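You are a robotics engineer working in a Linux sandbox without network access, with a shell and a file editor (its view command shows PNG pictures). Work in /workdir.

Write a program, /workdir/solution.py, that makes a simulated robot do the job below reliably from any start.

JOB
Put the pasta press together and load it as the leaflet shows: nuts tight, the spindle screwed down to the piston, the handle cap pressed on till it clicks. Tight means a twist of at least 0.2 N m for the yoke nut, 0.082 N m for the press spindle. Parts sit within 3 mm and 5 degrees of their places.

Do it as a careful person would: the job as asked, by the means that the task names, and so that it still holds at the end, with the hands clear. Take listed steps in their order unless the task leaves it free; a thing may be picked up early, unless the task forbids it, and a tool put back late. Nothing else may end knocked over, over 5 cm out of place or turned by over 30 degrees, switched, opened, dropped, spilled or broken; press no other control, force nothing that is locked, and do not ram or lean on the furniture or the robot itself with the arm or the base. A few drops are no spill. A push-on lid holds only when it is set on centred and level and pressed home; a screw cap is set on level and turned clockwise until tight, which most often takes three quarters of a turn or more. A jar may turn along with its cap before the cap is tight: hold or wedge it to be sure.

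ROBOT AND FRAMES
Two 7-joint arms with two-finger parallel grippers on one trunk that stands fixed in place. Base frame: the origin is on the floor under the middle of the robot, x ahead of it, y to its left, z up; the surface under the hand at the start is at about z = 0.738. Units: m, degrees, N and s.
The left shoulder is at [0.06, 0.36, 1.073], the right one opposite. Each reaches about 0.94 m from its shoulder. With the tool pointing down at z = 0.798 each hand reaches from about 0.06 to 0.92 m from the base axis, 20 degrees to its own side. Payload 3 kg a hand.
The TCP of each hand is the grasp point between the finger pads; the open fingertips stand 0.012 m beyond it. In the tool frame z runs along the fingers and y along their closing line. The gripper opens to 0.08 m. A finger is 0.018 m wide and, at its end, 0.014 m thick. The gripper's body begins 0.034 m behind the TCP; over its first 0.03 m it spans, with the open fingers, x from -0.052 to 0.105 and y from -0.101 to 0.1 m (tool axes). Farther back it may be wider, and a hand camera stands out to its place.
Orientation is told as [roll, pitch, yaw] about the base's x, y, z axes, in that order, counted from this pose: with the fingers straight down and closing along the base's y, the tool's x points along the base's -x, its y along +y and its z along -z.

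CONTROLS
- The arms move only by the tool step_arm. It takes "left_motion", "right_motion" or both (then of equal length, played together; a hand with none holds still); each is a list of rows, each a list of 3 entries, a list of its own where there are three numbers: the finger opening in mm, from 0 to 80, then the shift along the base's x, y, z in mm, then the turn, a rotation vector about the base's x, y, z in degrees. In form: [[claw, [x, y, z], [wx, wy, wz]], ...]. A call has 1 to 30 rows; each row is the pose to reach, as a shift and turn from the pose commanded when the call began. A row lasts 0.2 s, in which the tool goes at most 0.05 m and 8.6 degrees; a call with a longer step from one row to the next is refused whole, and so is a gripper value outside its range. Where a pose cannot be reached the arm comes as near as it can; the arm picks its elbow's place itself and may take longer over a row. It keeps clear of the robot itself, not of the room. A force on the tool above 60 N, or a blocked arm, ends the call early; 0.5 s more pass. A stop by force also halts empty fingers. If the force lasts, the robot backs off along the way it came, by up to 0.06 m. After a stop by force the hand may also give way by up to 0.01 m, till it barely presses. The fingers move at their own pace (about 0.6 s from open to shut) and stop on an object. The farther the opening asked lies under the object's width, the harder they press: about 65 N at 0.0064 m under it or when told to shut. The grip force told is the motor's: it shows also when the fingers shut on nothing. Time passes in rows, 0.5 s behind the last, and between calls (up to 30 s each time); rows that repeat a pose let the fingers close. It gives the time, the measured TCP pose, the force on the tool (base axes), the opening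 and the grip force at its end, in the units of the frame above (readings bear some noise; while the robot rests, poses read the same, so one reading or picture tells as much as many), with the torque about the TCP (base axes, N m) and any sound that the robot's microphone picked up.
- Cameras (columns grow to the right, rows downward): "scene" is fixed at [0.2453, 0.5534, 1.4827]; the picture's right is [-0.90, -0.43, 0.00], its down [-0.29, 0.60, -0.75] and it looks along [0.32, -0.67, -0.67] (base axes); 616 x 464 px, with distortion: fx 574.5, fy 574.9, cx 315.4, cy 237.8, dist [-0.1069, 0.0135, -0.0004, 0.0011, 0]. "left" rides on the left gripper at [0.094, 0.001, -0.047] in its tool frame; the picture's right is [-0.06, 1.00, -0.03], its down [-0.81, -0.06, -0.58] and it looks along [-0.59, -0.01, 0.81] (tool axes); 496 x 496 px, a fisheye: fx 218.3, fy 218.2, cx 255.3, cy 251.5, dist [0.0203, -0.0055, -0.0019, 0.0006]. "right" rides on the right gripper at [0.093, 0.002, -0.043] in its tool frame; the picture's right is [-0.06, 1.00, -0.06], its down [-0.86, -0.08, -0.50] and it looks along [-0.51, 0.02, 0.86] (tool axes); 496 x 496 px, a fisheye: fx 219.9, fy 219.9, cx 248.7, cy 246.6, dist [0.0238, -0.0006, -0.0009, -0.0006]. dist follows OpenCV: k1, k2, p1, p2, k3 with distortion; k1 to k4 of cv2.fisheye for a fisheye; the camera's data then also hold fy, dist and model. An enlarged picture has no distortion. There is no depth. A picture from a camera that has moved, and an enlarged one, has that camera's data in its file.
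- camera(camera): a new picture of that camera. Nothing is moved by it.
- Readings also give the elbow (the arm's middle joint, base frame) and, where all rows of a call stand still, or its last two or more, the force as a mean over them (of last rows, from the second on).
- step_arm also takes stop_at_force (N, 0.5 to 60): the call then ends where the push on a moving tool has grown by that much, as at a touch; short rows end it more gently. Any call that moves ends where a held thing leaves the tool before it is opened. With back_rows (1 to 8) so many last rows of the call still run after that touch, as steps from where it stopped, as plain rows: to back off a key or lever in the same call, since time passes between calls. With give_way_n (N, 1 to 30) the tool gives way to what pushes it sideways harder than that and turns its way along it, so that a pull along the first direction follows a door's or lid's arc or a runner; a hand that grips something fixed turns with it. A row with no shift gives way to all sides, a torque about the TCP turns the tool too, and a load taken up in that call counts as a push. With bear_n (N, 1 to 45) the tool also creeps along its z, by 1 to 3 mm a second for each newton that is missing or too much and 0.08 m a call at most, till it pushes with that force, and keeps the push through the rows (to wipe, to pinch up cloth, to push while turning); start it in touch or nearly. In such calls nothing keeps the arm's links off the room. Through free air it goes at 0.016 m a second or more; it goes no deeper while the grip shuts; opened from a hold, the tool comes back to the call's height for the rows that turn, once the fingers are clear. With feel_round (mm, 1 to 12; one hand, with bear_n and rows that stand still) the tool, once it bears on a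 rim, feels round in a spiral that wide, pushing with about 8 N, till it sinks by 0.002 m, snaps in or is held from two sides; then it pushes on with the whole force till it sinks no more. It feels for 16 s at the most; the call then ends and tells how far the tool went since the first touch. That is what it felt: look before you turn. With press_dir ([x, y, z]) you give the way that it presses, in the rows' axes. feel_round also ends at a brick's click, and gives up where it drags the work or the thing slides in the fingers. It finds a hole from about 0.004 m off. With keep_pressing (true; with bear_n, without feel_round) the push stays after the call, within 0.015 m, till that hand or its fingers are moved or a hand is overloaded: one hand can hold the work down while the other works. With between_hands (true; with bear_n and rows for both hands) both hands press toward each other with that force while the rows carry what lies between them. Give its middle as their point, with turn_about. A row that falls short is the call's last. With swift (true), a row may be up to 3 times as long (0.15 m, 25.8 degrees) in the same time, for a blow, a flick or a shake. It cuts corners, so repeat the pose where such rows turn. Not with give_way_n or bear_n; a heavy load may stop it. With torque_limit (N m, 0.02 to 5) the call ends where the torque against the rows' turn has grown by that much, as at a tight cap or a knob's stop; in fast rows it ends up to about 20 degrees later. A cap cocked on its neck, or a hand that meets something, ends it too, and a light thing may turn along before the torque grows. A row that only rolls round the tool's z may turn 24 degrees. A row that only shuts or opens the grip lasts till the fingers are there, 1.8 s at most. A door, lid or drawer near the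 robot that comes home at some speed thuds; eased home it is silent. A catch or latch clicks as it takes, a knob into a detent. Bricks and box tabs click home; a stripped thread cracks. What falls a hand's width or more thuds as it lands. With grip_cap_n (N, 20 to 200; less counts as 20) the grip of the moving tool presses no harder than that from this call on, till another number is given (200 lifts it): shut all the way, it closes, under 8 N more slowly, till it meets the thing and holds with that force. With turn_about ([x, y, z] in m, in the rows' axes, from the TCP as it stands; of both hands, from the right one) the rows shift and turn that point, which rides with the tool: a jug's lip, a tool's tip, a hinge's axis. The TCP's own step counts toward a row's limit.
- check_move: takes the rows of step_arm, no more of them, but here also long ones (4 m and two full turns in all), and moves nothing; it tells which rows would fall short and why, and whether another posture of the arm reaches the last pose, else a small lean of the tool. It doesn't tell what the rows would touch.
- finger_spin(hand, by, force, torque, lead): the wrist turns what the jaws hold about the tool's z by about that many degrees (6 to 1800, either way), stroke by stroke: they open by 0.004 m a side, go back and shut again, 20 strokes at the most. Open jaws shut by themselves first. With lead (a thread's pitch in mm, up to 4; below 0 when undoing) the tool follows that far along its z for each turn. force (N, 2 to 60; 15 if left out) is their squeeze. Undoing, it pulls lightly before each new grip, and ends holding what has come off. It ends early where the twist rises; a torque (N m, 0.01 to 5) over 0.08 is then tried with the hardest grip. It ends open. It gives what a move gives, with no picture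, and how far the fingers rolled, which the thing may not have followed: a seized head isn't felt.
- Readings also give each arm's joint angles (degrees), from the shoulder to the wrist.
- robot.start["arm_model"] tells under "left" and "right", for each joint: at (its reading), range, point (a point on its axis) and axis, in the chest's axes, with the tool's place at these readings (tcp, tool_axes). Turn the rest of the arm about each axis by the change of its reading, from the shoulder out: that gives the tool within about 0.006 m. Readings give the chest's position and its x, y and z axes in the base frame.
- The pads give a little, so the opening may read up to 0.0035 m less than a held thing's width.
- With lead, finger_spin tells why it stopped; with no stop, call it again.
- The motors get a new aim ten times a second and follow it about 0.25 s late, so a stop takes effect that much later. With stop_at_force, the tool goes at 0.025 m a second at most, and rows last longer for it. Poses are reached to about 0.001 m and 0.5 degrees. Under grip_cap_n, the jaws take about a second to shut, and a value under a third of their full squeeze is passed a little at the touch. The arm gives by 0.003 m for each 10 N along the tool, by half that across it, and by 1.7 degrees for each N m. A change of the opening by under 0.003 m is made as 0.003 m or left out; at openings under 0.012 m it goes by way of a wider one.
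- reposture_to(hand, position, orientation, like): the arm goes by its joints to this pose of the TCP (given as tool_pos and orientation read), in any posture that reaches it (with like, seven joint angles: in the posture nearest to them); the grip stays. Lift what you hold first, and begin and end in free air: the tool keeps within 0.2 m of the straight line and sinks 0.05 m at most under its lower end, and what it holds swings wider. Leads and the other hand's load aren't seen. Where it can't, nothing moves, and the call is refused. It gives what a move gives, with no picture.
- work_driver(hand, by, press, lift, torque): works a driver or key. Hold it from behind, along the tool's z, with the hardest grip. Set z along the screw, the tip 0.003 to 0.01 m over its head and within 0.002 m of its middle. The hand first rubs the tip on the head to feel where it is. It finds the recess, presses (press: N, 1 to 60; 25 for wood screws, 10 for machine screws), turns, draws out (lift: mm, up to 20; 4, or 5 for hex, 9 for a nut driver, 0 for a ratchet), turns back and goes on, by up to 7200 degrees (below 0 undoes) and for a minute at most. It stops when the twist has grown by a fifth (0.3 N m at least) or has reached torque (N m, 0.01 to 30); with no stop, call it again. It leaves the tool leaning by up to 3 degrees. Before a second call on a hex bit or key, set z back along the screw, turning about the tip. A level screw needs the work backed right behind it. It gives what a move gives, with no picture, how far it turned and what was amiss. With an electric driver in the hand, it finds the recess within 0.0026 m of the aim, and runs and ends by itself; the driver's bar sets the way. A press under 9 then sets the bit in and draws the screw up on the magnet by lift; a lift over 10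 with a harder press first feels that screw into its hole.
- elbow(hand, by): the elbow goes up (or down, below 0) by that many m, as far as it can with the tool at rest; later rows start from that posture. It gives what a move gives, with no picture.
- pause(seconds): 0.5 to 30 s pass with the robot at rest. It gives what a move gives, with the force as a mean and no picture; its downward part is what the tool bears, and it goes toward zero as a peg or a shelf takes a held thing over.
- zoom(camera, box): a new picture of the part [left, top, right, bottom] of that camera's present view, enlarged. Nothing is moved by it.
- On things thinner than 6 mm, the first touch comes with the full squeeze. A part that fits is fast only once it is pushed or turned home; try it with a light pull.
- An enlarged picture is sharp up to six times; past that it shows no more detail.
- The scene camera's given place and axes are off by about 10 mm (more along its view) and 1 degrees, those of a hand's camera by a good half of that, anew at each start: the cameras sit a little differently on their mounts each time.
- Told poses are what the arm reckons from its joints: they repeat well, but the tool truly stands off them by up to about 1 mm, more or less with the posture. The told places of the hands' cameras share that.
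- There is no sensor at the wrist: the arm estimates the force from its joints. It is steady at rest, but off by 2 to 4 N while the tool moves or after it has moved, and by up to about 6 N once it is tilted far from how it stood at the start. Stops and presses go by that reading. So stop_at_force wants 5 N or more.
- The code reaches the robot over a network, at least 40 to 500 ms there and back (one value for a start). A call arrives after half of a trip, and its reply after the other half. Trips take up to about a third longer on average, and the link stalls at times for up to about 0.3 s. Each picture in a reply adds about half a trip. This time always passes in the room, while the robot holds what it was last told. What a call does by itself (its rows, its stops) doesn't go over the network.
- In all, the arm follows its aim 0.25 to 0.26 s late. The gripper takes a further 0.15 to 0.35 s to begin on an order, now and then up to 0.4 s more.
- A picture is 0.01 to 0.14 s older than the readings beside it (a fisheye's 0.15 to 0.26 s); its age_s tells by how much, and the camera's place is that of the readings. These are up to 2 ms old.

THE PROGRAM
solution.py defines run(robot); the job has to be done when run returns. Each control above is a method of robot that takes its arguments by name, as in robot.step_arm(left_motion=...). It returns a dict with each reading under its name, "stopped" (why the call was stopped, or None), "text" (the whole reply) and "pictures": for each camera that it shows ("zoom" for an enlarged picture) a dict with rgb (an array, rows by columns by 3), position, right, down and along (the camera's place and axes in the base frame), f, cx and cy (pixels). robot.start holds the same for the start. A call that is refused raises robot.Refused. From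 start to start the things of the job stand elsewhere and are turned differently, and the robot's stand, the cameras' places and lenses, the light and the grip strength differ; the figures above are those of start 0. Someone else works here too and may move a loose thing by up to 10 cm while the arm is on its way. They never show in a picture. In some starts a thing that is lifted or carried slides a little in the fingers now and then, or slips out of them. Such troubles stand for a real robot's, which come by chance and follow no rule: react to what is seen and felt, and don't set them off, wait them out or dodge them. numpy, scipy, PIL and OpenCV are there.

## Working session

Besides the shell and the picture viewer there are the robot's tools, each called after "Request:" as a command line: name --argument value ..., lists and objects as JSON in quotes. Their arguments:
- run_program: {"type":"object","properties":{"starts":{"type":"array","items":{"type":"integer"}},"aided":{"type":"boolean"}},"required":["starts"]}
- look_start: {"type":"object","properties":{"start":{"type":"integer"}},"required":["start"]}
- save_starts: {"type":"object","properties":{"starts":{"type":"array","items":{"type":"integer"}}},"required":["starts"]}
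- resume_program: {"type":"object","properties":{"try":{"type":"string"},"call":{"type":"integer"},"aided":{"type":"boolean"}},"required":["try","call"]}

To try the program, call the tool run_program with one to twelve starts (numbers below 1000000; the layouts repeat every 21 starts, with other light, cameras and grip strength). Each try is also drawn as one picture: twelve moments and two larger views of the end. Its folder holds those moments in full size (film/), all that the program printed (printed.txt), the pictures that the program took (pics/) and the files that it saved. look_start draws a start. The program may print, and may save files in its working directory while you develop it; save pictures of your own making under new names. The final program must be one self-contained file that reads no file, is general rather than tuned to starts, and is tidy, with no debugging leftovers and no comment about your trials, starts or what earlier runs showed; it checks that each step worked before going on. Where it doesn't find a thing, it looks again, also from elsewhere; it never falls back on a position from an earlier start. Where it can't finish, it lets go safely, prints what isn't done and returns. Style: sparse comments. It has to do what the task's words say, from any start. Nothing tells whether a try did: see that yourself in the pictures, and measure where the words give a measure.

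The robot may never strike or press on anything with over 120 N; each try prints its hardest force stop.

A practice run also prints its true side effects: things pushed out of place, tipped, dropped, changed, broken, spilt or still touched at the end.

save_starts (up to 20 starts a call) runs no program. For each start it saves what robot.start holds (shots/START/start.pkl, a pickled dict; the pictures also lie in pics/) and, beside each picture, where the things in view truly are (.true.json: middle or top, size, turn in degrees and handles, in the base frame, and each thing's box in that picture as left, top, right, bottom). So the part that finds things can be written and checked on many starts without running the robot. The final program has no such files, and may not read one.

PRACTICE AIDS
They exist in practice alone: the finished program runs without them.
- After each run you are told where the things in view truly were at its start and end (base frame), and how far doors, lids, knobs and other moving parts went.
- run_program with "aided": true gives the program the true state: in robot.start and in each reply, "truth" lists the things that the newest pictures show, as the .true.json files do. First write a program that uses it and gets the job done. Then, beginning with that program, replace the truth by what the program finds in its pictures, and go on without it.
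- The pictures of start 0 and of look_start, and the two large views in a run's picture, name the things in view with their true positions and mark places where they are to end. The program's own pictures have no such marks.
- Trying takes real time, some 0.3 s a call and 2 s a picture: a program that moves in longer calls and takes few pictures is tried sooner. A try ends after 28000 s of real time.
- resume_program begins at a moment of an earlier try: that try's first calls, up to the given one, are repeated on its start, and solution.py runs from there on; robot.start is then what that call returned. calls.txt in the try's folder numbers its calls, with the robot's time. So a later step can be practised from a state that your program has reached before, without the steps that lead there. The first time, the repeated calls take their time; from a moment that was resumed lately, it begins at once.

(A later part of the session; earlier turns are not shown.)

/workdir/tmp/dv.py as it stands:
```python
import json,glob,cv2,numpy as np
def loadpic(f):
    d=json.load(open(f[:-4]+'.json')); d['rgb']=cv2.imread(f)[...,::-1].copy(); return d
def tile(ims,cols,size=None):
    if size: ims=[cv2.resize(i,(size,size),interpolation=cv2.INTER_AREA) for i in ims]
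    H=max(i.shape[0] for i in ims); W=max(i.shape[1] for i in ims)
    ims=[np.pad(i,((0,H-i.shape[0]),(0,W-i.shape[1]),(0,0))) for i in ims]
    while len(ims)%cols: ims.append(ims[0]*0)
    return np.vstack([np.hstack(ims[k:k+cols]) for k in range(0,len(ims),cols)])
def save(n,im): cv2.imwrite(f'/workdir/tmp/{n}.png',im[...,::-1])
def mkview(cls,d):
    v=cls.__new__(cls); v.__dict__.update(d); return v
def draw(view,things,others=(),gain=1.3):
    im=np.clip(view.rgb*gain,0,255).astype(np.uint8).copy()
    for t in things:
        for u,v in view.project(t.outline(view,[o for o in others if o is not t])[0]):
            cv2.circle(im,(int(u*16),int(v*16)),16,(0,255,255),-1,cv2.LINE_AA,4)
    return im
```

```bash
cd /workdir && cat src/g_work.py
```

```text
# ---------------------------------------------------------------- looking, picking and carrying

# For the left hand: place against the stand, yaw and lean.
SURVEY = [(-0.20, 0.27, 0, (0, 0)), (-0.02, 0.30, -100, (15, 0)), (0.03, 0.25, -175, (0, 0)), (0.03, 0.06, -170, (0, 0)),
          (-0.10, 0.10, -90, (25, 0)), (-0.16, 0.10, -90, (-22, 0)), (-0.15, 0.05, 0, (0, 25)), (-0.20, 0.12, 0, (0, -15)),
          (-0.12, 0.10, 70, (0, 0))]
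# How a load may have slid (mm) or swung (degrees) between the pads.
SLIPS = [(drop, 0) for drop in (0, 6, 12, 18, -6)] + [(0, angle) for angle in (7, -7, 14, -14, 22, -22)]
TOUCH = 7


class Worker:
    """Both arms at the bench: surveys it, and picks up, carries and sets down parts."""

    def __init__(self, robot):
        readings = dict(robot.start)
        self.arms = tuple(Arm(robot, readings, side) for side in ('left', 'right'))
        self.bench = None
        self.mounted, self.astray = [], []
        self.load = self.hold = self.grip = None

    def loose(self, kind=None):
        return [p for p in self.bench.parts if p not in self.mounted and kind in (None, p.kind)]

    def others(self, *without):
        """What can hide a thing from the camera."""
        things = self.bench.without(self.load, *without).things
        return [t for t in things if t not in without] + ([self.carried()] if self.load and self.load not in without else [])

    def park(self, arm):
        rest = np.array([0.33, 0.5 * arm.sign, 1.15])
        if np.linalg.norm(arm.pos - rest) > 0.02:
            self.arm = arm
            self.travel(rest, attitude(0))

    def work_with(self, arm):
        for other in self.arms:
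            if other is not arm:
                self.park(other)
        self.arm = arm

    def room_along(self, rows):
        pos, axes = (np.array(stack) for stack in zip(*rows))
        bench = self.bench.without(self.load)
        room = body_room(bench, self.arm, pos, axes, 80 * MM).min()
        if self.load:
            room = min(room, bench.room(np.array([self.carried(row).rim for row in rows])).min())
        return room

    def travel(self, pos, axes):
        """Goes up, across at a height where nothing is in the way, and down."""
        arm = self.arm
        stride = (45 if not self.load else 15 if self.load.kind == 'dough' else 35) * MM
        heights = [max(arm.pos[2], pos[2])]
        if self.bench:
            hanging = max(underside(arm, a, 80 * MM) for a in (arm.axes, axes))
            if self.load:
                hanging = max(hanging, *(-self.carried((np.zeros(3), a)).rim[:, 2].min() for a in (arm.axes, axes)))
            floor = self.bench.table + hanging
            lowest = max(heights[0], floor + 0.15 * (apart(arm.pos, pos) > 0.07))
            heights = np.arange(lowest, max(lowest, floor + 0.38) + 0.01, 0.02)
        for height in heights:
            across = arm.path((at_height(arm.pos, height), arm.axes), (at_height(pos, height), axes), stride)
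            across = [(within_reach(arm, p, a), a) for p, a in across]
            if not self.bench or self.room_along(across) > 22 * MM:
                break
        up = arm.path((arm.pos, arm.axes), (at_height(arm.pos, height), arm.axes), stride)
        down = arm.path((at_height(pos, height), axes), (pos, axes), stride)
        self.glide(up + across + across[-1:])
        if self.bench:
            arm.raise_elbow()
        self.glide(down)

    def glide(self, rows):
        self.expect_free(self.arm.follow([(within_reach(self.arm, p, a), a) for p, a in rows]))

    def expect_free(self, reply):
        if reply['stopped']:
            raise Trouble(f'the {self.arm.side} arm was stopped on its way')

    def feel(self, rows, force=TOUCH):
        """Follows rows until a touch, and tells whether there was one."""
        stopped = self.arm.follow(rows + rows[-1:] * 2, stop_at_force=force, free=False)['stopped']
        if 'left the tool' in str(stopped):
            raise Trouble('a part slipped out of the fingers')
        return bool(stopped)

    def rise(self, height, stride=10 * MM):
        arm = self.arm
        self.glide(arm.path((arm.pos, arm.axes), (arm.pos + height * UP, arm.axes), stride))

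    # Looking

    def look_down(self, pos, axes):
        while self.bench and self.room_along([(within_reach(self.arm, pos, axes), axes)]) < 30 * MM:
            pos = pos + 0.02 * UP
        self.travel(pos, axes)

    def tour(self, arm, centre):
        self.work_with(arm)
        views = []
        for ahead, aside, yaw, lean in SURVEY:
            axes = attitude(arm.sign * yaw, (arm.sign * lean[0], lean[1], 0))
            self.look_down(centre + [ahead, arm.sign * aside, 0.345], axes)
            views.append(arm.overview())
        return views

    def circle(self, centre):
        """Pictures of a place on the table from all round."""
        if not self.load:
            self.work_with(min(self.arms, key=lambda arm: apart(arm.shoulder, centre) - 0.05 * (arm is self.arm)))
        views = []
        for yaw in self.arm.sign * np.array([60, -15, -95, -170]) + heading(centre - self.arm.shoulder):
            axes = attitude(yaw)
            self.look_down(centre + 0.02 * axes[:, 0] + 0.29 * UP, axes)
            views.append(self.arm.zoom(centre + 0.03 * UP, 0.19))
        return views

    def survey(self):
        centre = spot_stand([arm.lens for arm in self.arms], 0.738)
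        views, heights = [], []
        for arm in self.arms:
            own = self.tour(arm, centre)
            arm.mount, height = calibrate(own, centre[2])
            views += own
            heights.append(height)
        table = np.mean(heights)
        stand = find_stand(views, centre, table)
        if stand.score < 0.2:
            raise Trouble('the stand is nowhere to be seen')
        kinds = [step.kind for step in STEPS]
        for ahead, aside in ((0.08, 0), (0.05, 0.25), (0.05, -0.25), (-0.2, -0.2), (-0.2, 0.2), (None, None)):
            parts = find_parts(kinds, views, around(stand), table, [stand])
            if len(parts) == len(kinds):
                break
            if ahead is None:
                raise Trouble('some parts are nowhere to be seen')
            views += self.circle(stand.pos + (ahead, aside, 0.04))
        upright = [part for part in parts if part.kind in ON_BOARD]
        board = find_board(views, np.mean([part.pos for part in upright], axis=0), table, [stand] + upright)
        self.bench = Bench(table, stand, board, parts)
        self.bench.map_clutter(relief(views, self.bench.grid, table))
        log('SURVEY', table * 1e3, stand.pos * 1e3, stand.scale * 1e5, stand.score, [(t.kind, round(float(t.score), 2)) for t in parts])  # dev

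    def sight(self, part, reach=6):
        """Corrects a part's place by a fresh picture, and tells whether it is there."""
        view = self.arm.zoom(part.middle, part.reach + (14 + reach) * MM)
        seen = fit(part, [view], level_ways(part), reach, self.others(part))
        log('sight', part.kind, (seen.pos - part.pos)[:2] / MM, wrap(seen.yaw - part.yaw), seen.score, likeness(seen, [view], self.bench.table, self.others(part)))  # dev
        if seen.score < 0.55 * LOOKS[part.kind].fit:
            return False
        part.pos, part.axes = seen.pos, seen.axes
        return True

    def take_stock(self, views, grid):
        """Notes where the views show the loose parts now."""
        loose = [part for part in self.loose() if part is not self.load]
        found = find_parts([part.kind for part in loose], views, grid, self.bench.table, [self.bench.stand] + self.mounted)
        pairs = [(apart(part.pos, seen.pos), part, seen) for part in loose for seen in found if seen.kind == part.kind]
        for distance, part, seen in sorted(pairs, key=first):
            if part in loose and seen in found and (distance < 0.01 or part in self.astray or seen.score > 0.7):
                log('stock', part.kind, (seen.pos - part.pos) / MM, seen.score)  # dev
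                part.pos, part.axes = seen.pos, seen.axes
                loose.remove(part)
                found.remove(seen)
        self.astray = [part for part in self.astray if part in loose]

    def search(self):
        """Looks for the parts that are not where they were: close by, then all over the bench."""
        for part in list(self.astray):
            centre = at_height(part.pos, self.bench.table)
            views = self.circle(centre)
            self.take_stock(views, Grid(centre - 0.22, centre + 0.22, 1.5 * MM))
            for arm in self.arms:
                if part in self.astray and not self.load:
                    views += self.tour(arm, self.bench.stand.pos)
                    self.take_stock(views, around(self.bench.stand))
        if self.astray:
            raise Trouble(f'the {self.astray[0].kind} is nowhere to be seen')

    def miss(self, part):
        self.astray.append(part)
        raise Trouble(f'the {part.kind} is not where it was')

    # Holding

    def carried(self, pose=None):
        pos, axes = pose or self.arm.measured()
        axes = axes @ self.grip.axes.T
        return self.load.moved(pos - axes @ self.grip.point, axes)

    def note_grip(self, seen):
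        """Notes how the load truly sits in the hand; hold stays as it was planned."""
        pos, axes = self.arm.measured()
        self.grip = copy.copy(self.hold)
        self.grip.point, self.grip.axes = (pos - seen.pos) @ seen.axes, seen.axes.T @ axes

    def rows_through(self, part_axes, *legs):
        """Rows that take the load's foot through places, each with its stride in mm."""
        rows = [(self.arm.pos, self.arm.axes)]
        for foot, stride in legs:
            rows += self.arm.path(rows[-1], self.grip.pose(foot, part_axes), stride * MM)
        return rows[1:]

    def pick_up(self, part, way):
        hold, arm = way.hold, way.hold.arm
        log('PICK', part.kind, way.cost, arm.side, hold.tilt, hold.site, part.pos * 1e3)  # dev
        self.work_with(arm)
        part.axes = way.taken
        above = UP * (part.shape.height * part.scale - hold.point[2] + 35 * MM)
        pos, axes = hold.pose(part.pos, part.axes)
        arm.claw = 80 * MM if self.room_along([(pos + above, axes)]) > 5 * MM else hold.opening
        self.travel(pos + above, axes)
        if not self.sight(part):
            self.miss(part)
        pos, axes = hold.pose(part.pos, part.axes)
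        arm.claw = hold.opening
        arm.move(within_reach(arm, pos + above, axes), axes, rest=3)
        if self.feel(arm.path((arm.pos, arm.axes), (pos, axes), 5 * MM), 10) and arm.pos[2] > pos[2] + 2 * MM:
            self.miss(part)
        opening = arm.pinch_softly(hold.width) if part.kind == 'dough' else arm.set_claw(0, rows=5)
        log('opening', opening / MM, hold.width / MM)  # dev
        if not -5 * MM < opening - hold.width < 2.5 * MM:
            arm.set_claw(hold.opening, rows=3)
            self.miss(part)
        self.load, self.hold = part, hold
        pos, axes = arm.measured()
        self.note_grip(part.moved(part.pos + axes[:, 1] * ((pos - part.pos) @ axes[:, 1])))
        out = way_out(self.bench.without(part), part)
        if out is not None and out.any():
            self.expect_free(arm.move(arm.pos + 3 * MM * UP))
            self.expect_free(arm.move(arm.pos + out, stride=6 * MM))
        self.rise(50 * MM, stride=6 * MM)

    def inspect_load(self):
        """Measures how the load sits in the fingers."""
        self.arm.come_to_rest()
        pos, axes = self.arm.measured()
        guess = self.carried()
        shape, side = guess.shape, axes[:, 1]
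        spots = [(x, 0, 12) for x in (-55, 0, 55)] if shape.long else [(0, 0, z) for z in {10, max(10, shape.height - 20)}]
        views = [self.arm.zoom(guess.world(spot), (shape.breadth + 18) * guess.scale) for spot in spots]
        ways = [shift(UP, 1.5), swing(side, 0.6 * max(shape.height, shape.radius) + 20, 1.5)]
        if guess.kind != 'dough':
            ways += [shift(unit(np.cross(side, UP)), 3), shift(side, 1)]
        fits = []
        for drop, angle in SLIPS:
            spin = turn(side * angle)
            slipped = guess.moved(pos + spin @ (guess.pos - pos) - drop * MM * UP, spin @ guess.axes)
            fits.append(fit(slipped, views, ways, 4, self.others(self.load), pos))
        seen = max(fits, key=lambda thing: thing.score + 0.03 * (thing is fits[0]))
        log('in hand', guess.kind, (seen.pos - guess.pos) @ axes / MM, (turn_of(seen.axes @ guess.axes.T) @ axes)[1], seen.score, fits.index(seen))  # dev
        if seen.score > 0.55 * LOOKS[guess.kind].fit:
            self.note_grip(seen)

    def let_go(self):
        there = self.carried()
        part, self.load = self.load, None
        part.pos, part.axes = there.pos, yawed(there.yaw)
        self.arm.set_claw(self.hold.opening, rows=4)
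        self.rise(max(25 * MM, part.shape.height * part.scale - self.hold.point[2] + 30 * MM))

    def set_down(self, there, axes):
        part = self.load
        log('SET DOWN', part.kind, there.pos * 1e3)  # dev
        self.travel(*self.grip.pose(there.pos + 45 * MM * UP, axes))
        self.inspect_load()
        overshoot = (0.7 if part.kind == 'dough' else 4) * MM
        self.feel(self.rows_through(axes, (there.pos + 4 * MM * UP, 4), (there.pos - overshoot * UP, 1)), 6)
        log('foot', (self.carried().pos - there.pos) / MM)  # dev
        if self.carried().pos[2] > there.pos[2] + 3 * MM:
            self.bench.bare[self.bench.grid.cell(there.rim)] = False
            raise Trouble(f'the {part.kind} could not be set down')
        self.let_go()
        part.pos[2] = there.pos[2]
        if not self.sight(part):
            self.miss(part)
```

```bash
cd /workdir && cat src/h_job.py tmp/dev.py
```

```text
# ---------------------------------------------------------------- the job

# Per screwed part: the thread's pitch in mm, and twists in N m, of which the first that the pads can give is used.
THREADS = {'nut': (1.25, (0.3, 0.25, 0.21)), 'spindle': (6, (0.2, 0.15, 0.1))}
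NUDGES = [(0, 0), (0, 0), (1.3, 0), (-1.3, 0), (0, 1.3), (0, -1.3), (1.8, 1.8), (-1.8, -1.8), (1.8, -1.8), (-1.8, 1.8)]
FIRM = 48


class Job(Worker):
    """Brings all parts within grasp, then mounts them in the leaflet's order."""

    def ways(self, part):
        return holds(self.arms, part.kind, part.scale)

    def awkwardness(self, part, bench=None):
        return route((bench or self.bench).without(part), self.ways(part), part).cost

    def outlook(self):
        """Per loose part: its step, and the bench as it will be by then."""
        bench, outlook = self.bench, {}
        for step in STEPS[len(self.mounted):]:
            alike = [part for part in self.loose(step.kind) if part not in outlook]
            part = min(alike, key=lambda p: self.awkwardness(p, bench)) if len(alike) > 1 else alike[0]
            outlook[part] = step, bench.without(part)
            bench = bench.without(part, added=[seated(bench.stand, step, step.home)])
        return outlook

    def plan_relay(self, part):
        step, later = self.outlook()[part]
        held = self.grip if part is self.load else None
        return relay(self.bench.without(part), later, self.ways(part), part, mounting(later, step), held)

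    def put_aside(self, part, plan=None):
        """Takes a part to a handier place on the table."""
        way, there = plan or self.plan_relay(part)
        if there is None:
            raise Trouble(f'the {part.kind} cannot be moved')
        if part is not self.load:
            self.pick_up(part, way)
        self.set_down(there, way.put)

    def fetch(self, parts, ways, use):
        """Picks up the handiest of the parts, by way of the table where that gives a better grip."""
        for relays in range(3):
            way, part = min(((route(self.bench.without(p), ways, p, use(p)), p) for p in parts), key=lambda pair: pair[0].cost)
            if way.cost > 30:
                plan, moved = min(((relay(self.bench.without(p), self.bench.without(p), self.ways(p), p, use(p)), p)
                                   for p in parts), key=lambda pair: pair[0][0].cost)
                if plan[0].cost + 12 * (1 + relays) < way.cost:
                    self.put_aside(moved, plan)
                    continue
            if way.cost < np.inf:
                self.pick_up(part, way)
                return way
        raise Trouble(f'the {parts[0].kind} cannot be gripped where it is')

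    # Raking parts out from behind the stand

    def push(self, part, push):
        arm = self.arm
        stroke = plan_stroke(self.bench.without(part, self.load), self.hold, part, push)
        shaft, gap = stroke.axes[:, 2], 5 * MM * unit(stroke.way)
        log('PUSH', part.kind, push, stroke.cost, heading(stroke.way), np.degrees(np.arccos(min(1, shaft[2]))))  # dev
        self.travel(*self.grip.pose(stroke.start - gap + 0.09 * shaft, stroke.axes))
        self.inspect_load()
        if np.linalg.norm(turn_of(self.grip.axes.T @ self.hold.axes)) > 6:
            raise Trouble('the pillar has turned in the fingers')
        self.sight(part)
        start = first_touch(part, push, shaft, self.bench.table)
        blocked = self.feel(self.rows_through(stroke.axes, (start - gap + 0.08 * shaft, 5), (start - gap, 5)))
        if not blocked:
            self.sight(part, reach=3)
            start = first_touch(part, push, shaft, self.bench.table)
            self.feel(self.rows_through(stroke.axes, (start - gap, 2), (start + stroke.way, 3)))
            there = pushed(part, push, np.clip((self.carried().pos - start) @ stroke.way / push.length ** 2, 0, 1))
            part.pos, part.axes = there.pos, there.axes
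            arm.move(arm.pos - gap)
        seen = self.sight(part, reach=12)
        self.expect_free(arm.move(within_reach(arm, arm.pos + 0.09 * shaft, arm.axes), stride=12 * MM))
        if not (seen or self.sight(part, reach=12)):
            self.miss(part)

    def rakes(self, pillar):
        """What it costs to get the pillar into each hold that serves for raking."""
        ways = holds(self.arms, 'pillar', pillar.scale, (0, 18, -18))
        if self.load:
            return {hold: REGRIP * (hold is not self.hold) for hold in ways}
        return {hold: min(route(self.bench.without(pillar), [hold], pillar).cost, REGRIP) / 2 for hold in ways}

    def rake_out(self, part, pillar, plan):
        for _ in range(20):
            hold, push = plan[0]
            if self.load and hold is not self.hold:
                self.put_aside(pillar)
            if not self.load:
                self.fetch([pillar], [hold], lambda _: lambda other: (0 if other.arm is hold.arm else np.inf, None))
            bench = self.bench.without(part, pillar)
            if plan_stroke(bench, hold, part, push).cost < np.inf:
                self.push(part, push)
            if self.awkwardness(part, bench) < AWKWARD - 2:
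                break
            plan = plan[1:]
            if not plan or not raking_works(bench, self.arms, part, plan):
                plan = plan_raking(bench, self.arms, part, self.rakes(pillar), 300)
                log('REPLAN', plan and [(h.arm.side[0], h.tilt, *p[:2]) for h, p in plan])  # dev
            if not plan:
                break
        self.put_aside(pillar)

    def bring_within_grasp(self, part):
        """Does the next thing that helps to get at a part, and tells whether there was any."""
        if self.awkwardness(part) < AWKWARD:
            self.put_aside(part)
            return True
        movable = []
        while more := [p for p in self.loose() if p not in movable and p is not part
                       and self.awkwardness(p, self.bench.without(*movable)) < AWKWARD]:
            movable += more
        bench, plan = self.bench.without(part), []
        pillar = min((p for p in movable if p.kind == 'pillar'), key=self.awkwardness, default=None)
        if not can_grip(bench.without(*movable), self.arms, part):
            if pillar is None:
                return False
            bench = bench.without(pillar)
            plan = (plan_raking(bench, self.arms, part, self.rakes(pillar), 60)
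                    or plan_raking(bench.without(*movable), self.arms, part, self.rakes(pillar), 500))
            log('RAKE', part.kind, plan and [(h.arm.side[0], h.tilt, *p[:2]) for h, p in plan])  # dev
            if not plan:
                return False
        in_the_way = hindrances(bench, self.arms, part, plan, movable)
        for other in in_the_way:
            self.bring_within_grasp(other)
        if plan:
            self.rake_out(part, pillar, plan)
        return bool(plan or in_the_way)

    def prepare(self):
        """Moves the parts that no hand could grip once their turn has come."""
        for _ in range(16):
            stuck = [part for part, (_, later) in self.outlook().items() if self.awkwardness(part, later) > AWKWARD]
            log('STUCK', [p.kind for p in stuck])  # dev
            if not any(self.bring_within_grasp(part) for part in sorted(stuck, key=self.awkwardness)):
                return

    # Mounting

    def line_up(self, step):
        """The stand, shifted as the camera sees the piece that the load goes on to."""
        stand = self.bench.stand
        guide = next((part for part in self.mounted if part.kind == step.guide), Thing(step.guide, stand.scale, stand.pos, stand.axes))
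        spots = [stand.world([x, 0, step.entry - 4]) for x in ((-ROD_X, ROD_X) if step.kind == 'yoke' else (step.x,))]
        views = [self.arm.zoom(spot, {'stand': 90, 'barrel': 40, 'yoke': 45}.get(step.guide, 24) * MM) for spot in spots]
        ways = [shift(axis, 0.7) for axis in np.eye(3)] + [swing(UP, 60, 0.3)] * (step.kind == 'yoke')
        seen = fit(guide, views, ways, 3, self.others(guide))
        seen = stand.moved(stand.pos + seen.pos - guide.pos, seen.axes @ guide.axes.T @ stand.axes) if seen.score > 0.2 else stand
        log('guide', (seen.pos - stand.pos) @ stand.axes / MM, seen.yaw - stand.yaw, fit(guide, views, ways, 3, self.others(guide)).score)  # dev
        return seen.moved(at_height(seen.pos, stand.pos[2]))

    def height_of_load(self):
        return self.bench.stand.local(self.carried().pos)[2]

    def insert(self, step, axes):
        """Lowers the load into or onto its place, feeling round if it does not go."""
        self.travel(*self.grip.pose(self.bench.stand.world([step.x, 0, step.entry + 12]), axes))
        for nudge in NUDGES:
            self.inspect_load()
            if np.linalg.norm(turn_of(self.grip.axes.T @ self.hold.axes)) > 8:
                raise Trouble(f'the {step.kind} has turned in the fingers')
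            stand = self.line_up(step)
            if step.kind == 'spindle':
                axes = self.turned_for_handle(step, axes)
            over, inside, near, end = (stand.world([step.x + nudge[0], nudge[1], z]) for z in (
                step.entry + 5, max(step.entry - 8, step.down), min(step.down + 5, max(step.entry - 8, step.down)),
                step.down - (0 if step.slack > 3 else 5)))
            self.expect_free(self.arm.move(*self.grip.pose(over, axes), stride=10 * MM, rest=2))
            self.arm.heard = ''
            touched = self.feel(self.rows_through(axes, (inside, 1.2), (near, 5 if step.kind == 'pillar' else 2), (end, 1)))
            if step.kind == 'piston' and self.height_of_load() < step.entry - 1:
                self.arm.press((self.height_of_load() - step.down) * stand.scale, FIRM)
            short = self.height_of_load() - step.down
            log('foot', stand.local(self.carried().pos), step.down, touched)  # dev
            if short < step.slack and (short > -3.5 or step.kind == 'spindle'):
                return
            self.rise((step.entry + 12 - self.height_of_load()) * stand.scale, stride=5 * MM)
        raise Trouble(f'the {step.kind} does not go into its place')

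    def turned_for_handle(self, step, axes):
        """The spindle's axes at which its thread ends with the square in line with the yoke."""
        held = self.carried()
        square = square_of(held, [self.arm.zoom(held.world([0, 0, 106]), 20 * MM)])
        final = heading(axes[:, 0]) + square.yaw - held.yaw - 360 * 26 / THREADS[step.kind][0]
        log('square', wrap(square.yaw, 90), square.score, wrap(self.bench.stand.yaw - final, 90))  # dev
        return yawed(wrap(self.bench.stand.yaw - final, 90)) @ axes

    def gauge(self, part, step, height, reach=5):
        """The height at which a picture shows the part on the stand, or None."""
        guess = part.moved(self.bench.stand.world([step.x, 0, height]))
        top = guess.world([0, 0, max(guess.shape.height - 30, guess.shape.height / 2)])
        view = self.arm.zoom(top, min(guess.reach + 15 * MM, 0.06))
        ways = [shift(UP), shift([1, 0, 0], 0.3), shift([0, 1, 0], 0.3)] + [swing(UP, 80, 1)] * bool(guess.shape.long)
        seen = fit(guess, [view], ways, reach, [self.bench.stand] + self.mounted)
        log('gauge', step.kind, self.bench.stand.local(seen.pos), height, seen.score)  # dev
        return self.bench.stand.local(seen.pos)[2] if seen.score > 0.55 * LOOKS[step.kind].fit else None

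    def screw_down(self, step):
        arm, scale = self.arm, self.bench.stand.scale
        pitch, twists = THREADS[step.kind]
        pos, axes = arm.pos, arm.axes
        top = height = self.height_of_load()
        idle = 0
        while idle < 2 * len(twists):
            angle = int(np.clip(360 * (height - step.home) / pitch + 120, 120, 720 if pitch < 4 else 360))
            tight = arm.spin(angle, min(pitch, 4), twists[idle // 2])
            expected = max(step.home, height - pitch * angle / 360)
            seen = self.gauge(self.load, step, expected, reach=7) or expected
            idle += seen > height - 0.3
            height = seen
            if tight and height < step.home + 1.5:
                return
            if tight:
                raise Trouble(f'the {step.kind} is stuck on its thread')
            arm.claw = self.hold.opening
            arm.move(pos - (top - height) * scale * UP, axes, stride=5 * MM, rest=2)
        raise Trouble(f'the {step.kind} does not get tight')

    def press_home(self, part, step):
        """Presses on a part's top with the shut fingers."""
        arm, hold = self.arm, Hold(self.arm, step.kind, part.scale, self.hold.tilt)
        axes = hold.easiest(self.bench.without(part), seated(self.bench.stand, step, step.home))[1] @ hold.axes
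        pos = self.bench.stand.world([step.x, 0, step.home + 0.5 + part.shape.height]) - 12 * MM * axes[:, 2]
        arm.claw = 0
        self.travel(pos + 32 * MM * UP, axes)
        arm.set_claw(0, rows=4)
        self.feel(arm.path((arm.pos, arm.axes), (pos, axes), 1.5 * MM))
        arm.press(arm.measured()[0][2] - pos[2] + 3 * MM * (step.kind == 'cap'), FIRM + 4, till_click=step.kind == 'cap')
        self.rise(30 * MM)
        arm.set_claw(80 * MM, rows=3)

    def mount(self, step):
        parts = self.loose(step.kind)
        if min(map(self.awkwardness, parts)) == np.inf:
            self.prepare()
        way = self.fetch(parts, self.ways(parts[0]), lambda part: mounting(self.bench.without(part), step))
        part, arm = self.load, self.arm
        self.insert(step, way.put)
        if step.kind in SCREWED:
            self.screw_down(step)
        if step.kind == 'cap':
            arm.press(4 * MM, FIRM, till_click=True)
        self.let_go()
        height = self.check(part, step)
        for _ in range(2):
            if (step.kind == 'piston' and height > step.home + 2) or (step.kind == 'cap' and not arm.clicked()):
                self.press_home(part, step)
                height = self.check(part, step)
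        if abs(height - step.home) > 3 or (step.kind == 'cap' and not arm.clicked()):
            raise Trouble(f'the {step.kind} is not home')
        part.pos = seated(self.bench.stand, step, step.home).pos
        if step.kind == 'spindle':
            view = arm.zoom(part.world([0, 0, 104]), 26 * MM)
            square = square_of(fit(part, [view], SLIDE + [shift(UP, 0.5)], 3), [view])
            part.axes = yawed(self.bench.stand.yaw + wrap(square.yaw - self.bench.stand.yaw, 90))
            log('square ends', wrap(square.yaw - self.bench.stand.yaw, 90), square.score)  # dev
        self.mounted.append(part)

    def check(self, part, step):
        """The height at which the part sits now that it is let go."""
        if step.kind == 'dough':
            return step.down if self.gauge(part, step, step.down) else step.home
        for _ in range(3):
            for guess in (step.home, self.bench.stand.local(part.pos)[2]):
                if height := self.gauge(part, step, guess):
                    return height
            self.rise(25 * MM)
        self.miss(part)

    # Seeing it through

    def recover(self):
        """Gets the hand empty and in free air, and finds what went astray."""
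        arm = self.arm
        arm.trust_readings()
        if self.load and abs(arm.read('opening') - self.hold.width) > 6 * MM:
            self.load.pos = at_height(self.carried().pos, self.bench.table)
            self.astray.append(self.load)
            self.load = None
        if self.load:
            self.put_aside(self.load)
        arm.set_claw(max(arm.claw, 40 * MM), rows=3)
        self.rise(60 * MM)
        arm.claw = 80 * MM
        self.search()

    def persist(self, action, *arguments):
        for attempts_left in range(5, -1, -1):
            try:
                if attempts_left < 5:
                    self.recover()
                return action(*arguments)
            except Trouble:
                log('TROUBLE', _tb.format_exc().strip().split('\n')[-1])  # dev
                checkpoint(self, f'trouble{self.arm.robot.n}')  # dev
                if not attempts_left:
                    raise

    def carry_out(self):
        if not self.bench:  # dev
          self.survey()
          checkpoint(self, 'survey')  # dev
        self.persist(self.prepare)
        for step in STEPS[len(self.mounted):]:
            checkpoint(self, f'{len(self.mounted)}')  # dev
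            self.persist(self.mount, step)

    def withdraw(self):
        if self.load:
            self.put_aside(self.load)
        for arm in sorted(self.arms, key=lambda arm: arm is not self.arm):
            self.park(arm)


def run(robot):
    robot = Spy(robot)  # dev
    job = Job(robot)
    job = resumed(job, robot)  # dev
    try:
        job.carry_out()
        print('The pasta press is put together and loaded.')
    except (Trouble, robot.Refused) as trouble:
        print(f'Not done: {", ".join(step.kind for step in STEPS[len(job.mounted):])}; {trouble}.')
    try:
        final_look(job)  # dev
        job.withdraw()
    except (Trouble, robot.Refused) as trouble:
        print(f'The hands are not clear; {trouble}.')


import traceback as _tb, pickle as _pk, os as _os, time as _time
np.set_printoptions(precision=2, suppress=True, linewidth=220)
_LOG = open('log.txt', 'w')
def log(*a):
    print(*[round(float(x), 2) if isinstance(x, (float, np.floating)) else x for x in a], file=_LOG, flush=True)
def _swivel(r, side):
    sh = np.array([0.06, 0.36 if side == 'left' else -0.36, 1.073]); e = np.array(r[side + '_elbow']) - sh
    ax = Rotation.from_euler('xyz', r[side + '_orientation'], degrees=True).as_matrix() @ FINGERS_DOWN
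    w = np.array(r[side + '_tool_pos']) - 0.207 * ax[:, 2] - sh
    q = r[side + '_joint angles']
    return f'{e @ unit(np.cross(UP, w)) * 1e3:.0f}/{q[4]:.0f}/{q[6]:.0f}'
class Spy:
    def __init__(self, robot):
        self.r, self.n, self.start = robot, 0, robot.start
    def __getstate__(self): return {'n': self.n}
    def __setstate__(self, d): self.__dict__.update(d)
    def __getattr__(self, name):
        if name.startswith('__'): raise AttributeError(name)
        f = getattr(self.r, name)
        if name == 'Refused': return f
        def g(**k):
            self.n += 1
            r = f(**k)
            side = k.get('hand') or next((s for s in ('left', 'right') if s + '_motion' in k), None)
            if side and side + '_tool_pos' in r:
                m = k.get(side + '_motion')
                extra = {a: b for a, b in k.items() if 'motion' not in a and a != 'hand'}
                other = {a: b for a, b in r.items() if not a.startswith(('left', 'right', 'chest', 'stopped in')) and a not in ('text', 'pictures', 'clock', 'truth') and b}
                if other.get('stopped') and 'left the tool' in other['stopped']: other['stopped'] = 'LEFT row' + other['stopped'][14:17]
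                if other.get('stopped') and 'changed by as much' in other['stopped']: other['stopped'] = 'TOUCH'
                log(f'  #{self.n} t{r["clock"]:.0f} {side[0]}', name if not m else f'{len(m)}r c{m[-1][0]:.0f} {np.round(m[-1][1], 1)}', extra or '', '->', np.round(np.array(r[side + '_tool_pos']) * 1e3, 1),
                    'F', np.round(r[side + '_contact_force'], 1), 'Mz', r[side + '_moment'][2], 'o', r[side + '_opening'] * 1e3, 'g', r[side + '_grip_force'], 'sw', _swivel(r, side), other or '')
                if name != 'step_arm' or 'feel_round' in k: log('     TEXT', [l for l in r['text'].split('\n') if not l.startswith(('left', 'right', 'chest', 'clock'))])
            elif name == 'zoom': log(f'  #{self.n} zoom')
            return r
        return g
def checkpoint(job, name):
    log('CHECKPOINT', name, 'call', job.arms[0].robot.n)
    import zlib
    _pk.dump(zlib.compress(_freeze(job), 1), open(f'cp_{name}.pkl', 'wb'))
def _freeze(job):
    import io
    class P(_pk.Pickler):
        def persistent_id(self, o):
            if isinstance(o, type) and globals().get(o.__name__) is o and o.__name__ != 'Rotation': return o.__name__
            if isinstance(o, Shape): return 'shape:' + next(k for k, v in SHAPES.items() if v is o)
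    keep = job.bench.clutter; job.bench.clutter = np.clip(np.rint(keep / 0.0005), 0, 255).astype(np.uint8)
    b = io.BytesIO(); P(b, 1).dump(job); job.bench.clutter = keep; return b.getvalue()
def thaw(path, robot):
    import io
    class U(_pk.Unpickler):
        def persistent_load(self, i): return SHAPES[i[6:]] if i.startswith('shape:') else globals()[i]
    import zlib
    job = U(io.BytesIO(zlib.decompress(_pk.load(open(path, 'rb'))))).load()
    job.bench.clutter = job.bench.clutter.astype(np.float32) * 0.0005
    if robot: job.arms[0].robot.__dict__.update(r=robot, start=robot.start)
    return job

def resumed(job, robot):
    return thaw(RESUME, robot.r) if RESUME else job
def final_look(job):
    if job.bench and not job.load:
        st = job.bench.stand; a = job.arm; a.claw = 0.08
        job.look_down(st.pos + [-0.2, 0, 0.33], attitude(0, (0, -25, 0)))
        cv2.imwrite('final.png', a.zoom(st.world([0, 0, 195]), 0.16).rgb[..., ::-1])
```

```bash
cd /workdir && cat tmp/x5.py; cat tmp/ev tmp/lg tmp/sm tmp/dg tmp/cp.py tmp/show.py; ls runs | tail -22
```

```text
def run(robot):
    job = Job(Spy(robot)); job.survey()
    def pinch(self, width):
        def trial(aim, step):
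            self.set_claw(aim + step * MM, rows=3); self.claw = aim
            r = self.play([(self.pos, self.axes)] * 4, free=False); g = float(self.read('grip_force'))
            self.call('pause', seconds=0.5)
            return f"{(width - float(self.read('opening'))) / MM:.1f}/{(g + float(self.read('grip_force'))) / 2:.1f}{'L' * bool(r['stopped'])}"
        for under in (2.0, 2.6, 3.2):
            log('DOUGH', under, *[trial(width - under * MM, 16) for k in range(12)])
        self.set_claw(0.06, rows=3); job.rise(0.05)
        raise Trouble('end')
    Arm.pinch_softly = pinch
    d = job.loose('dough')[0]
    try: job.pick_up(d, route(job.bench.without(d), job.ways(d), d))
    except Trouble: pass
#!/bin/bash
/workdir/tmp/lg "$@" | grep -v "^ #\|TEXT\|CHECKP" | cut -c1-110 | tr '\n' '|' | sed 's/|PICK/\nPICK/g; s/|PUSH/\n PUSH/g; s/Push(site=//g; s/angle=//g; s/length=//g'; echo
#!/bin/bash
# lg RUN [from-regex] [to-regex]
d=$(ls -d /workdir/runs/$1* | head -1); [ -d /workdir/runs/$1 ] && d=/workdir/runs/$1
sed -n "/${2:-.}/,/${3:-NEVERMATCH}/p" $d/log.txt | grep -v " zoom$" | sed "s/{'stop_at_force': \([0-9.]*\)}/S\1/; s/  */ /g; s/{'stopped': 'TOUCH'.*/TOUCH/; s/\[ /[/g" | cut -c1-${W:-260}
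#!/usr/bin/env python
"""sm RUN: per start the troubles, slips and retries"""
import sys,glob,re
for d in sorted(glob.glob(f'/workdir/runs/{sys.argv[1]}*'),key=lambda d:int(d.split('start')[1])):
    out=[]; kind=''; call=0; feet=0
    def flush():
        if feet>1: out.append(f'{kind}x{feet}')
    for l in open(d+'/log.txt'):
        w=l.split()
        if l.startswith('  #'):
            call=w[0]
            if 'LEFT' in l and '[0. 0. 0.]' not in l: out.append(f'SLIP({kind}{call} r{l.split("LEFT row")[1][:3].strip()} z{l.split("->")[1].split("]")[0].split()[-1]})')
            elif 'blocked' in l: out.append(f'BLOCK({kind}{call})')
            elif 'stopped in row' in l: out.append(f'STOP({kind}{call})')
            if 'thud' in l or 'crack' in l: out.append(f'thud{call}')
        elif l.startswith('PICK'): flush(); kind=w[1]; feet=0
        elif l.startswith('foot') and w[-1] in('True','False'): feet+=1
        elif l.startswith('in hand'):
            v=[float(x) for x in l.split('[')[1].replace(']',' ').split()]
            if max(map(abs,v[:3]))>2.5 or abs(v[3])>2.5: out.append(f'slid({w[2]}{call} {v[0]:.0f},{v[2]:.0f},{v[3]:.0f}d s{v[4]})')
        elif l.startswith('stock'):
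            v=[float(x) for x in l.split('[')[1].replace(']',' ').split()[:3]]
            if max(map(abs,v))>6: out.append(f'found({w[1]} {v[0]:.0f},{v[1]:.0f})')
        elif l.startswith('TROUBLE'): flush(); feet=0; out.append(f'!{call} '+l.split(': ',1)[1].strip().replace('the ','').replace('is not where it was','missed').replace('is nowhere to be seen','lost'))
    flush(); print(d.split('start')[1]+':',' | '.join(out)[:int(sys.argv[2]) if len(sys.argv)>2 else 900])
#!/usr/bin/env python
"""dough pinch sequences: asked/opening/force"""
import sys,glob,re
for d in sorted(glob.glob(f'/workdir/runs/{sys.argv[1]}*'),key=lambda d:int(d.split('start')[1])):
    if len(sys.argv)>2 and d.split('start')[1] not in sys.argv[2:]: continue
    on=False; n=0
    for l in open(d+'/log.txt'):
        if l.startswith('SURVEY'): sc=float(l.split(']')[1].split()[0])/100
        if l.startswith('PICK dough'): on=True; out=[f"{d.split('start')[1]} w{38*sc:.1f} {l.split()[3][0]}{l.split()[4]}:"]; n+=1
        elif on and l.startswith('sight'): out.append('['+l.split('[')[1].split(']')[0].strip()+']')
        elif on and re.search(r'\dr c\d+ \[0. 0. 0.\]',l):
            o,g=re.search(r' o (\S+) g (\S+)',l).groups()
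            if ' 2r ' in l: prev=o
            else: out.append(f"{float(prev)-4.5:.1f}/{o}/{g}"+'L'*('LEFT' in l))
        elif on and l.startswith(('opening','TROUBLE')):
            on=False
            if n<3: print(' '.join(out))
"""load a checkpoint offline: from cp import *; j=cp('025_start9','trouble66')"""
import os,sys,glob
os.environ['OMP_NUM_THREADS']=os.environ['OPENBLAS_NUM_THREADS']='1'
sys.path.insert(0,'/workdir/tmp')
from dv import *
os.chdir('/workdir/tmp')
_src=''.join(open(f).read() for f in sorted(glob.glob('/workdir/src/*.py')))+open('/workdir/tmp/dev.py').read()
G={'__name__':'sol'}; exec(compile(_src,'/workdir/solution.py','exec'),G); globals().update({k:v for k,v in G.items() if not k.startswith('__')})
G['log']=lambda *a:print(*[round(float(x), 2) if isinstance(x, (float, np.floating)) else x for x in a])
def cp(run,name): return thaw(f'/workdir/runs/{run}/cp_{name}.pkl',None)
from show import zooms
def pic(run,call,arm): return View(loadpic(zooms(run)[call]),arm.mount)
"""show.py RUN call [call...] -> tmp/a.png (zoom pictures by call number)"""
import sys,re,glob,cv2,numpy as np
sys.path.insert(0,'/workdir/tmp')
from dv import *
def rundir(run): return glob.glob(f'/workdir/runs/{run}' if '_' in run else f'/workdir/runs/{run}_*')[0]
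def zooms(run):
    d=rundir(run)
    calls=[int(x) for x in re.findall(r'#(\d+) zoom',open(d+'/log.txt').read())]
    return dict(zip(calls[::-1],sorted(glob.glob(d+'/pics/*_zoom.png'),key=lambda f:-int(f.split('/')[-1].split('_')[0]))))
if __name__=='__main__':
    ims=[]
    for a in sys.argv[1:]:
        if a[0]=='0' or '_' in a: Z=zooms(a); continue
        im=np.clip(loadpic(Z[int(a)])['rgb']*1.4,0,255).astype(np.uint8); cv2.putText(im,a,(5,25),0,0.8,(0,255,0),2); ims.append(im)
    n=len(ims); T=tile(ims,min(n,4 if n>6 or n==4 else 3)); k=min(1,1500/T.shape[1])
    save('a',cv2.resize(T,None,fx=k,fy=k,interpolation=cv2.INTER_AREA))
025_start19
025_start4
025_start9
026_start9
027_start9
028_start1
028_start10
028_start11
028_start12
028_start13
028_start15
028_start17
028_start18
028_start3
028_start5
028_start6
028_start7
029_start1
030_start1
030_start15
030_start6
030_start7
```

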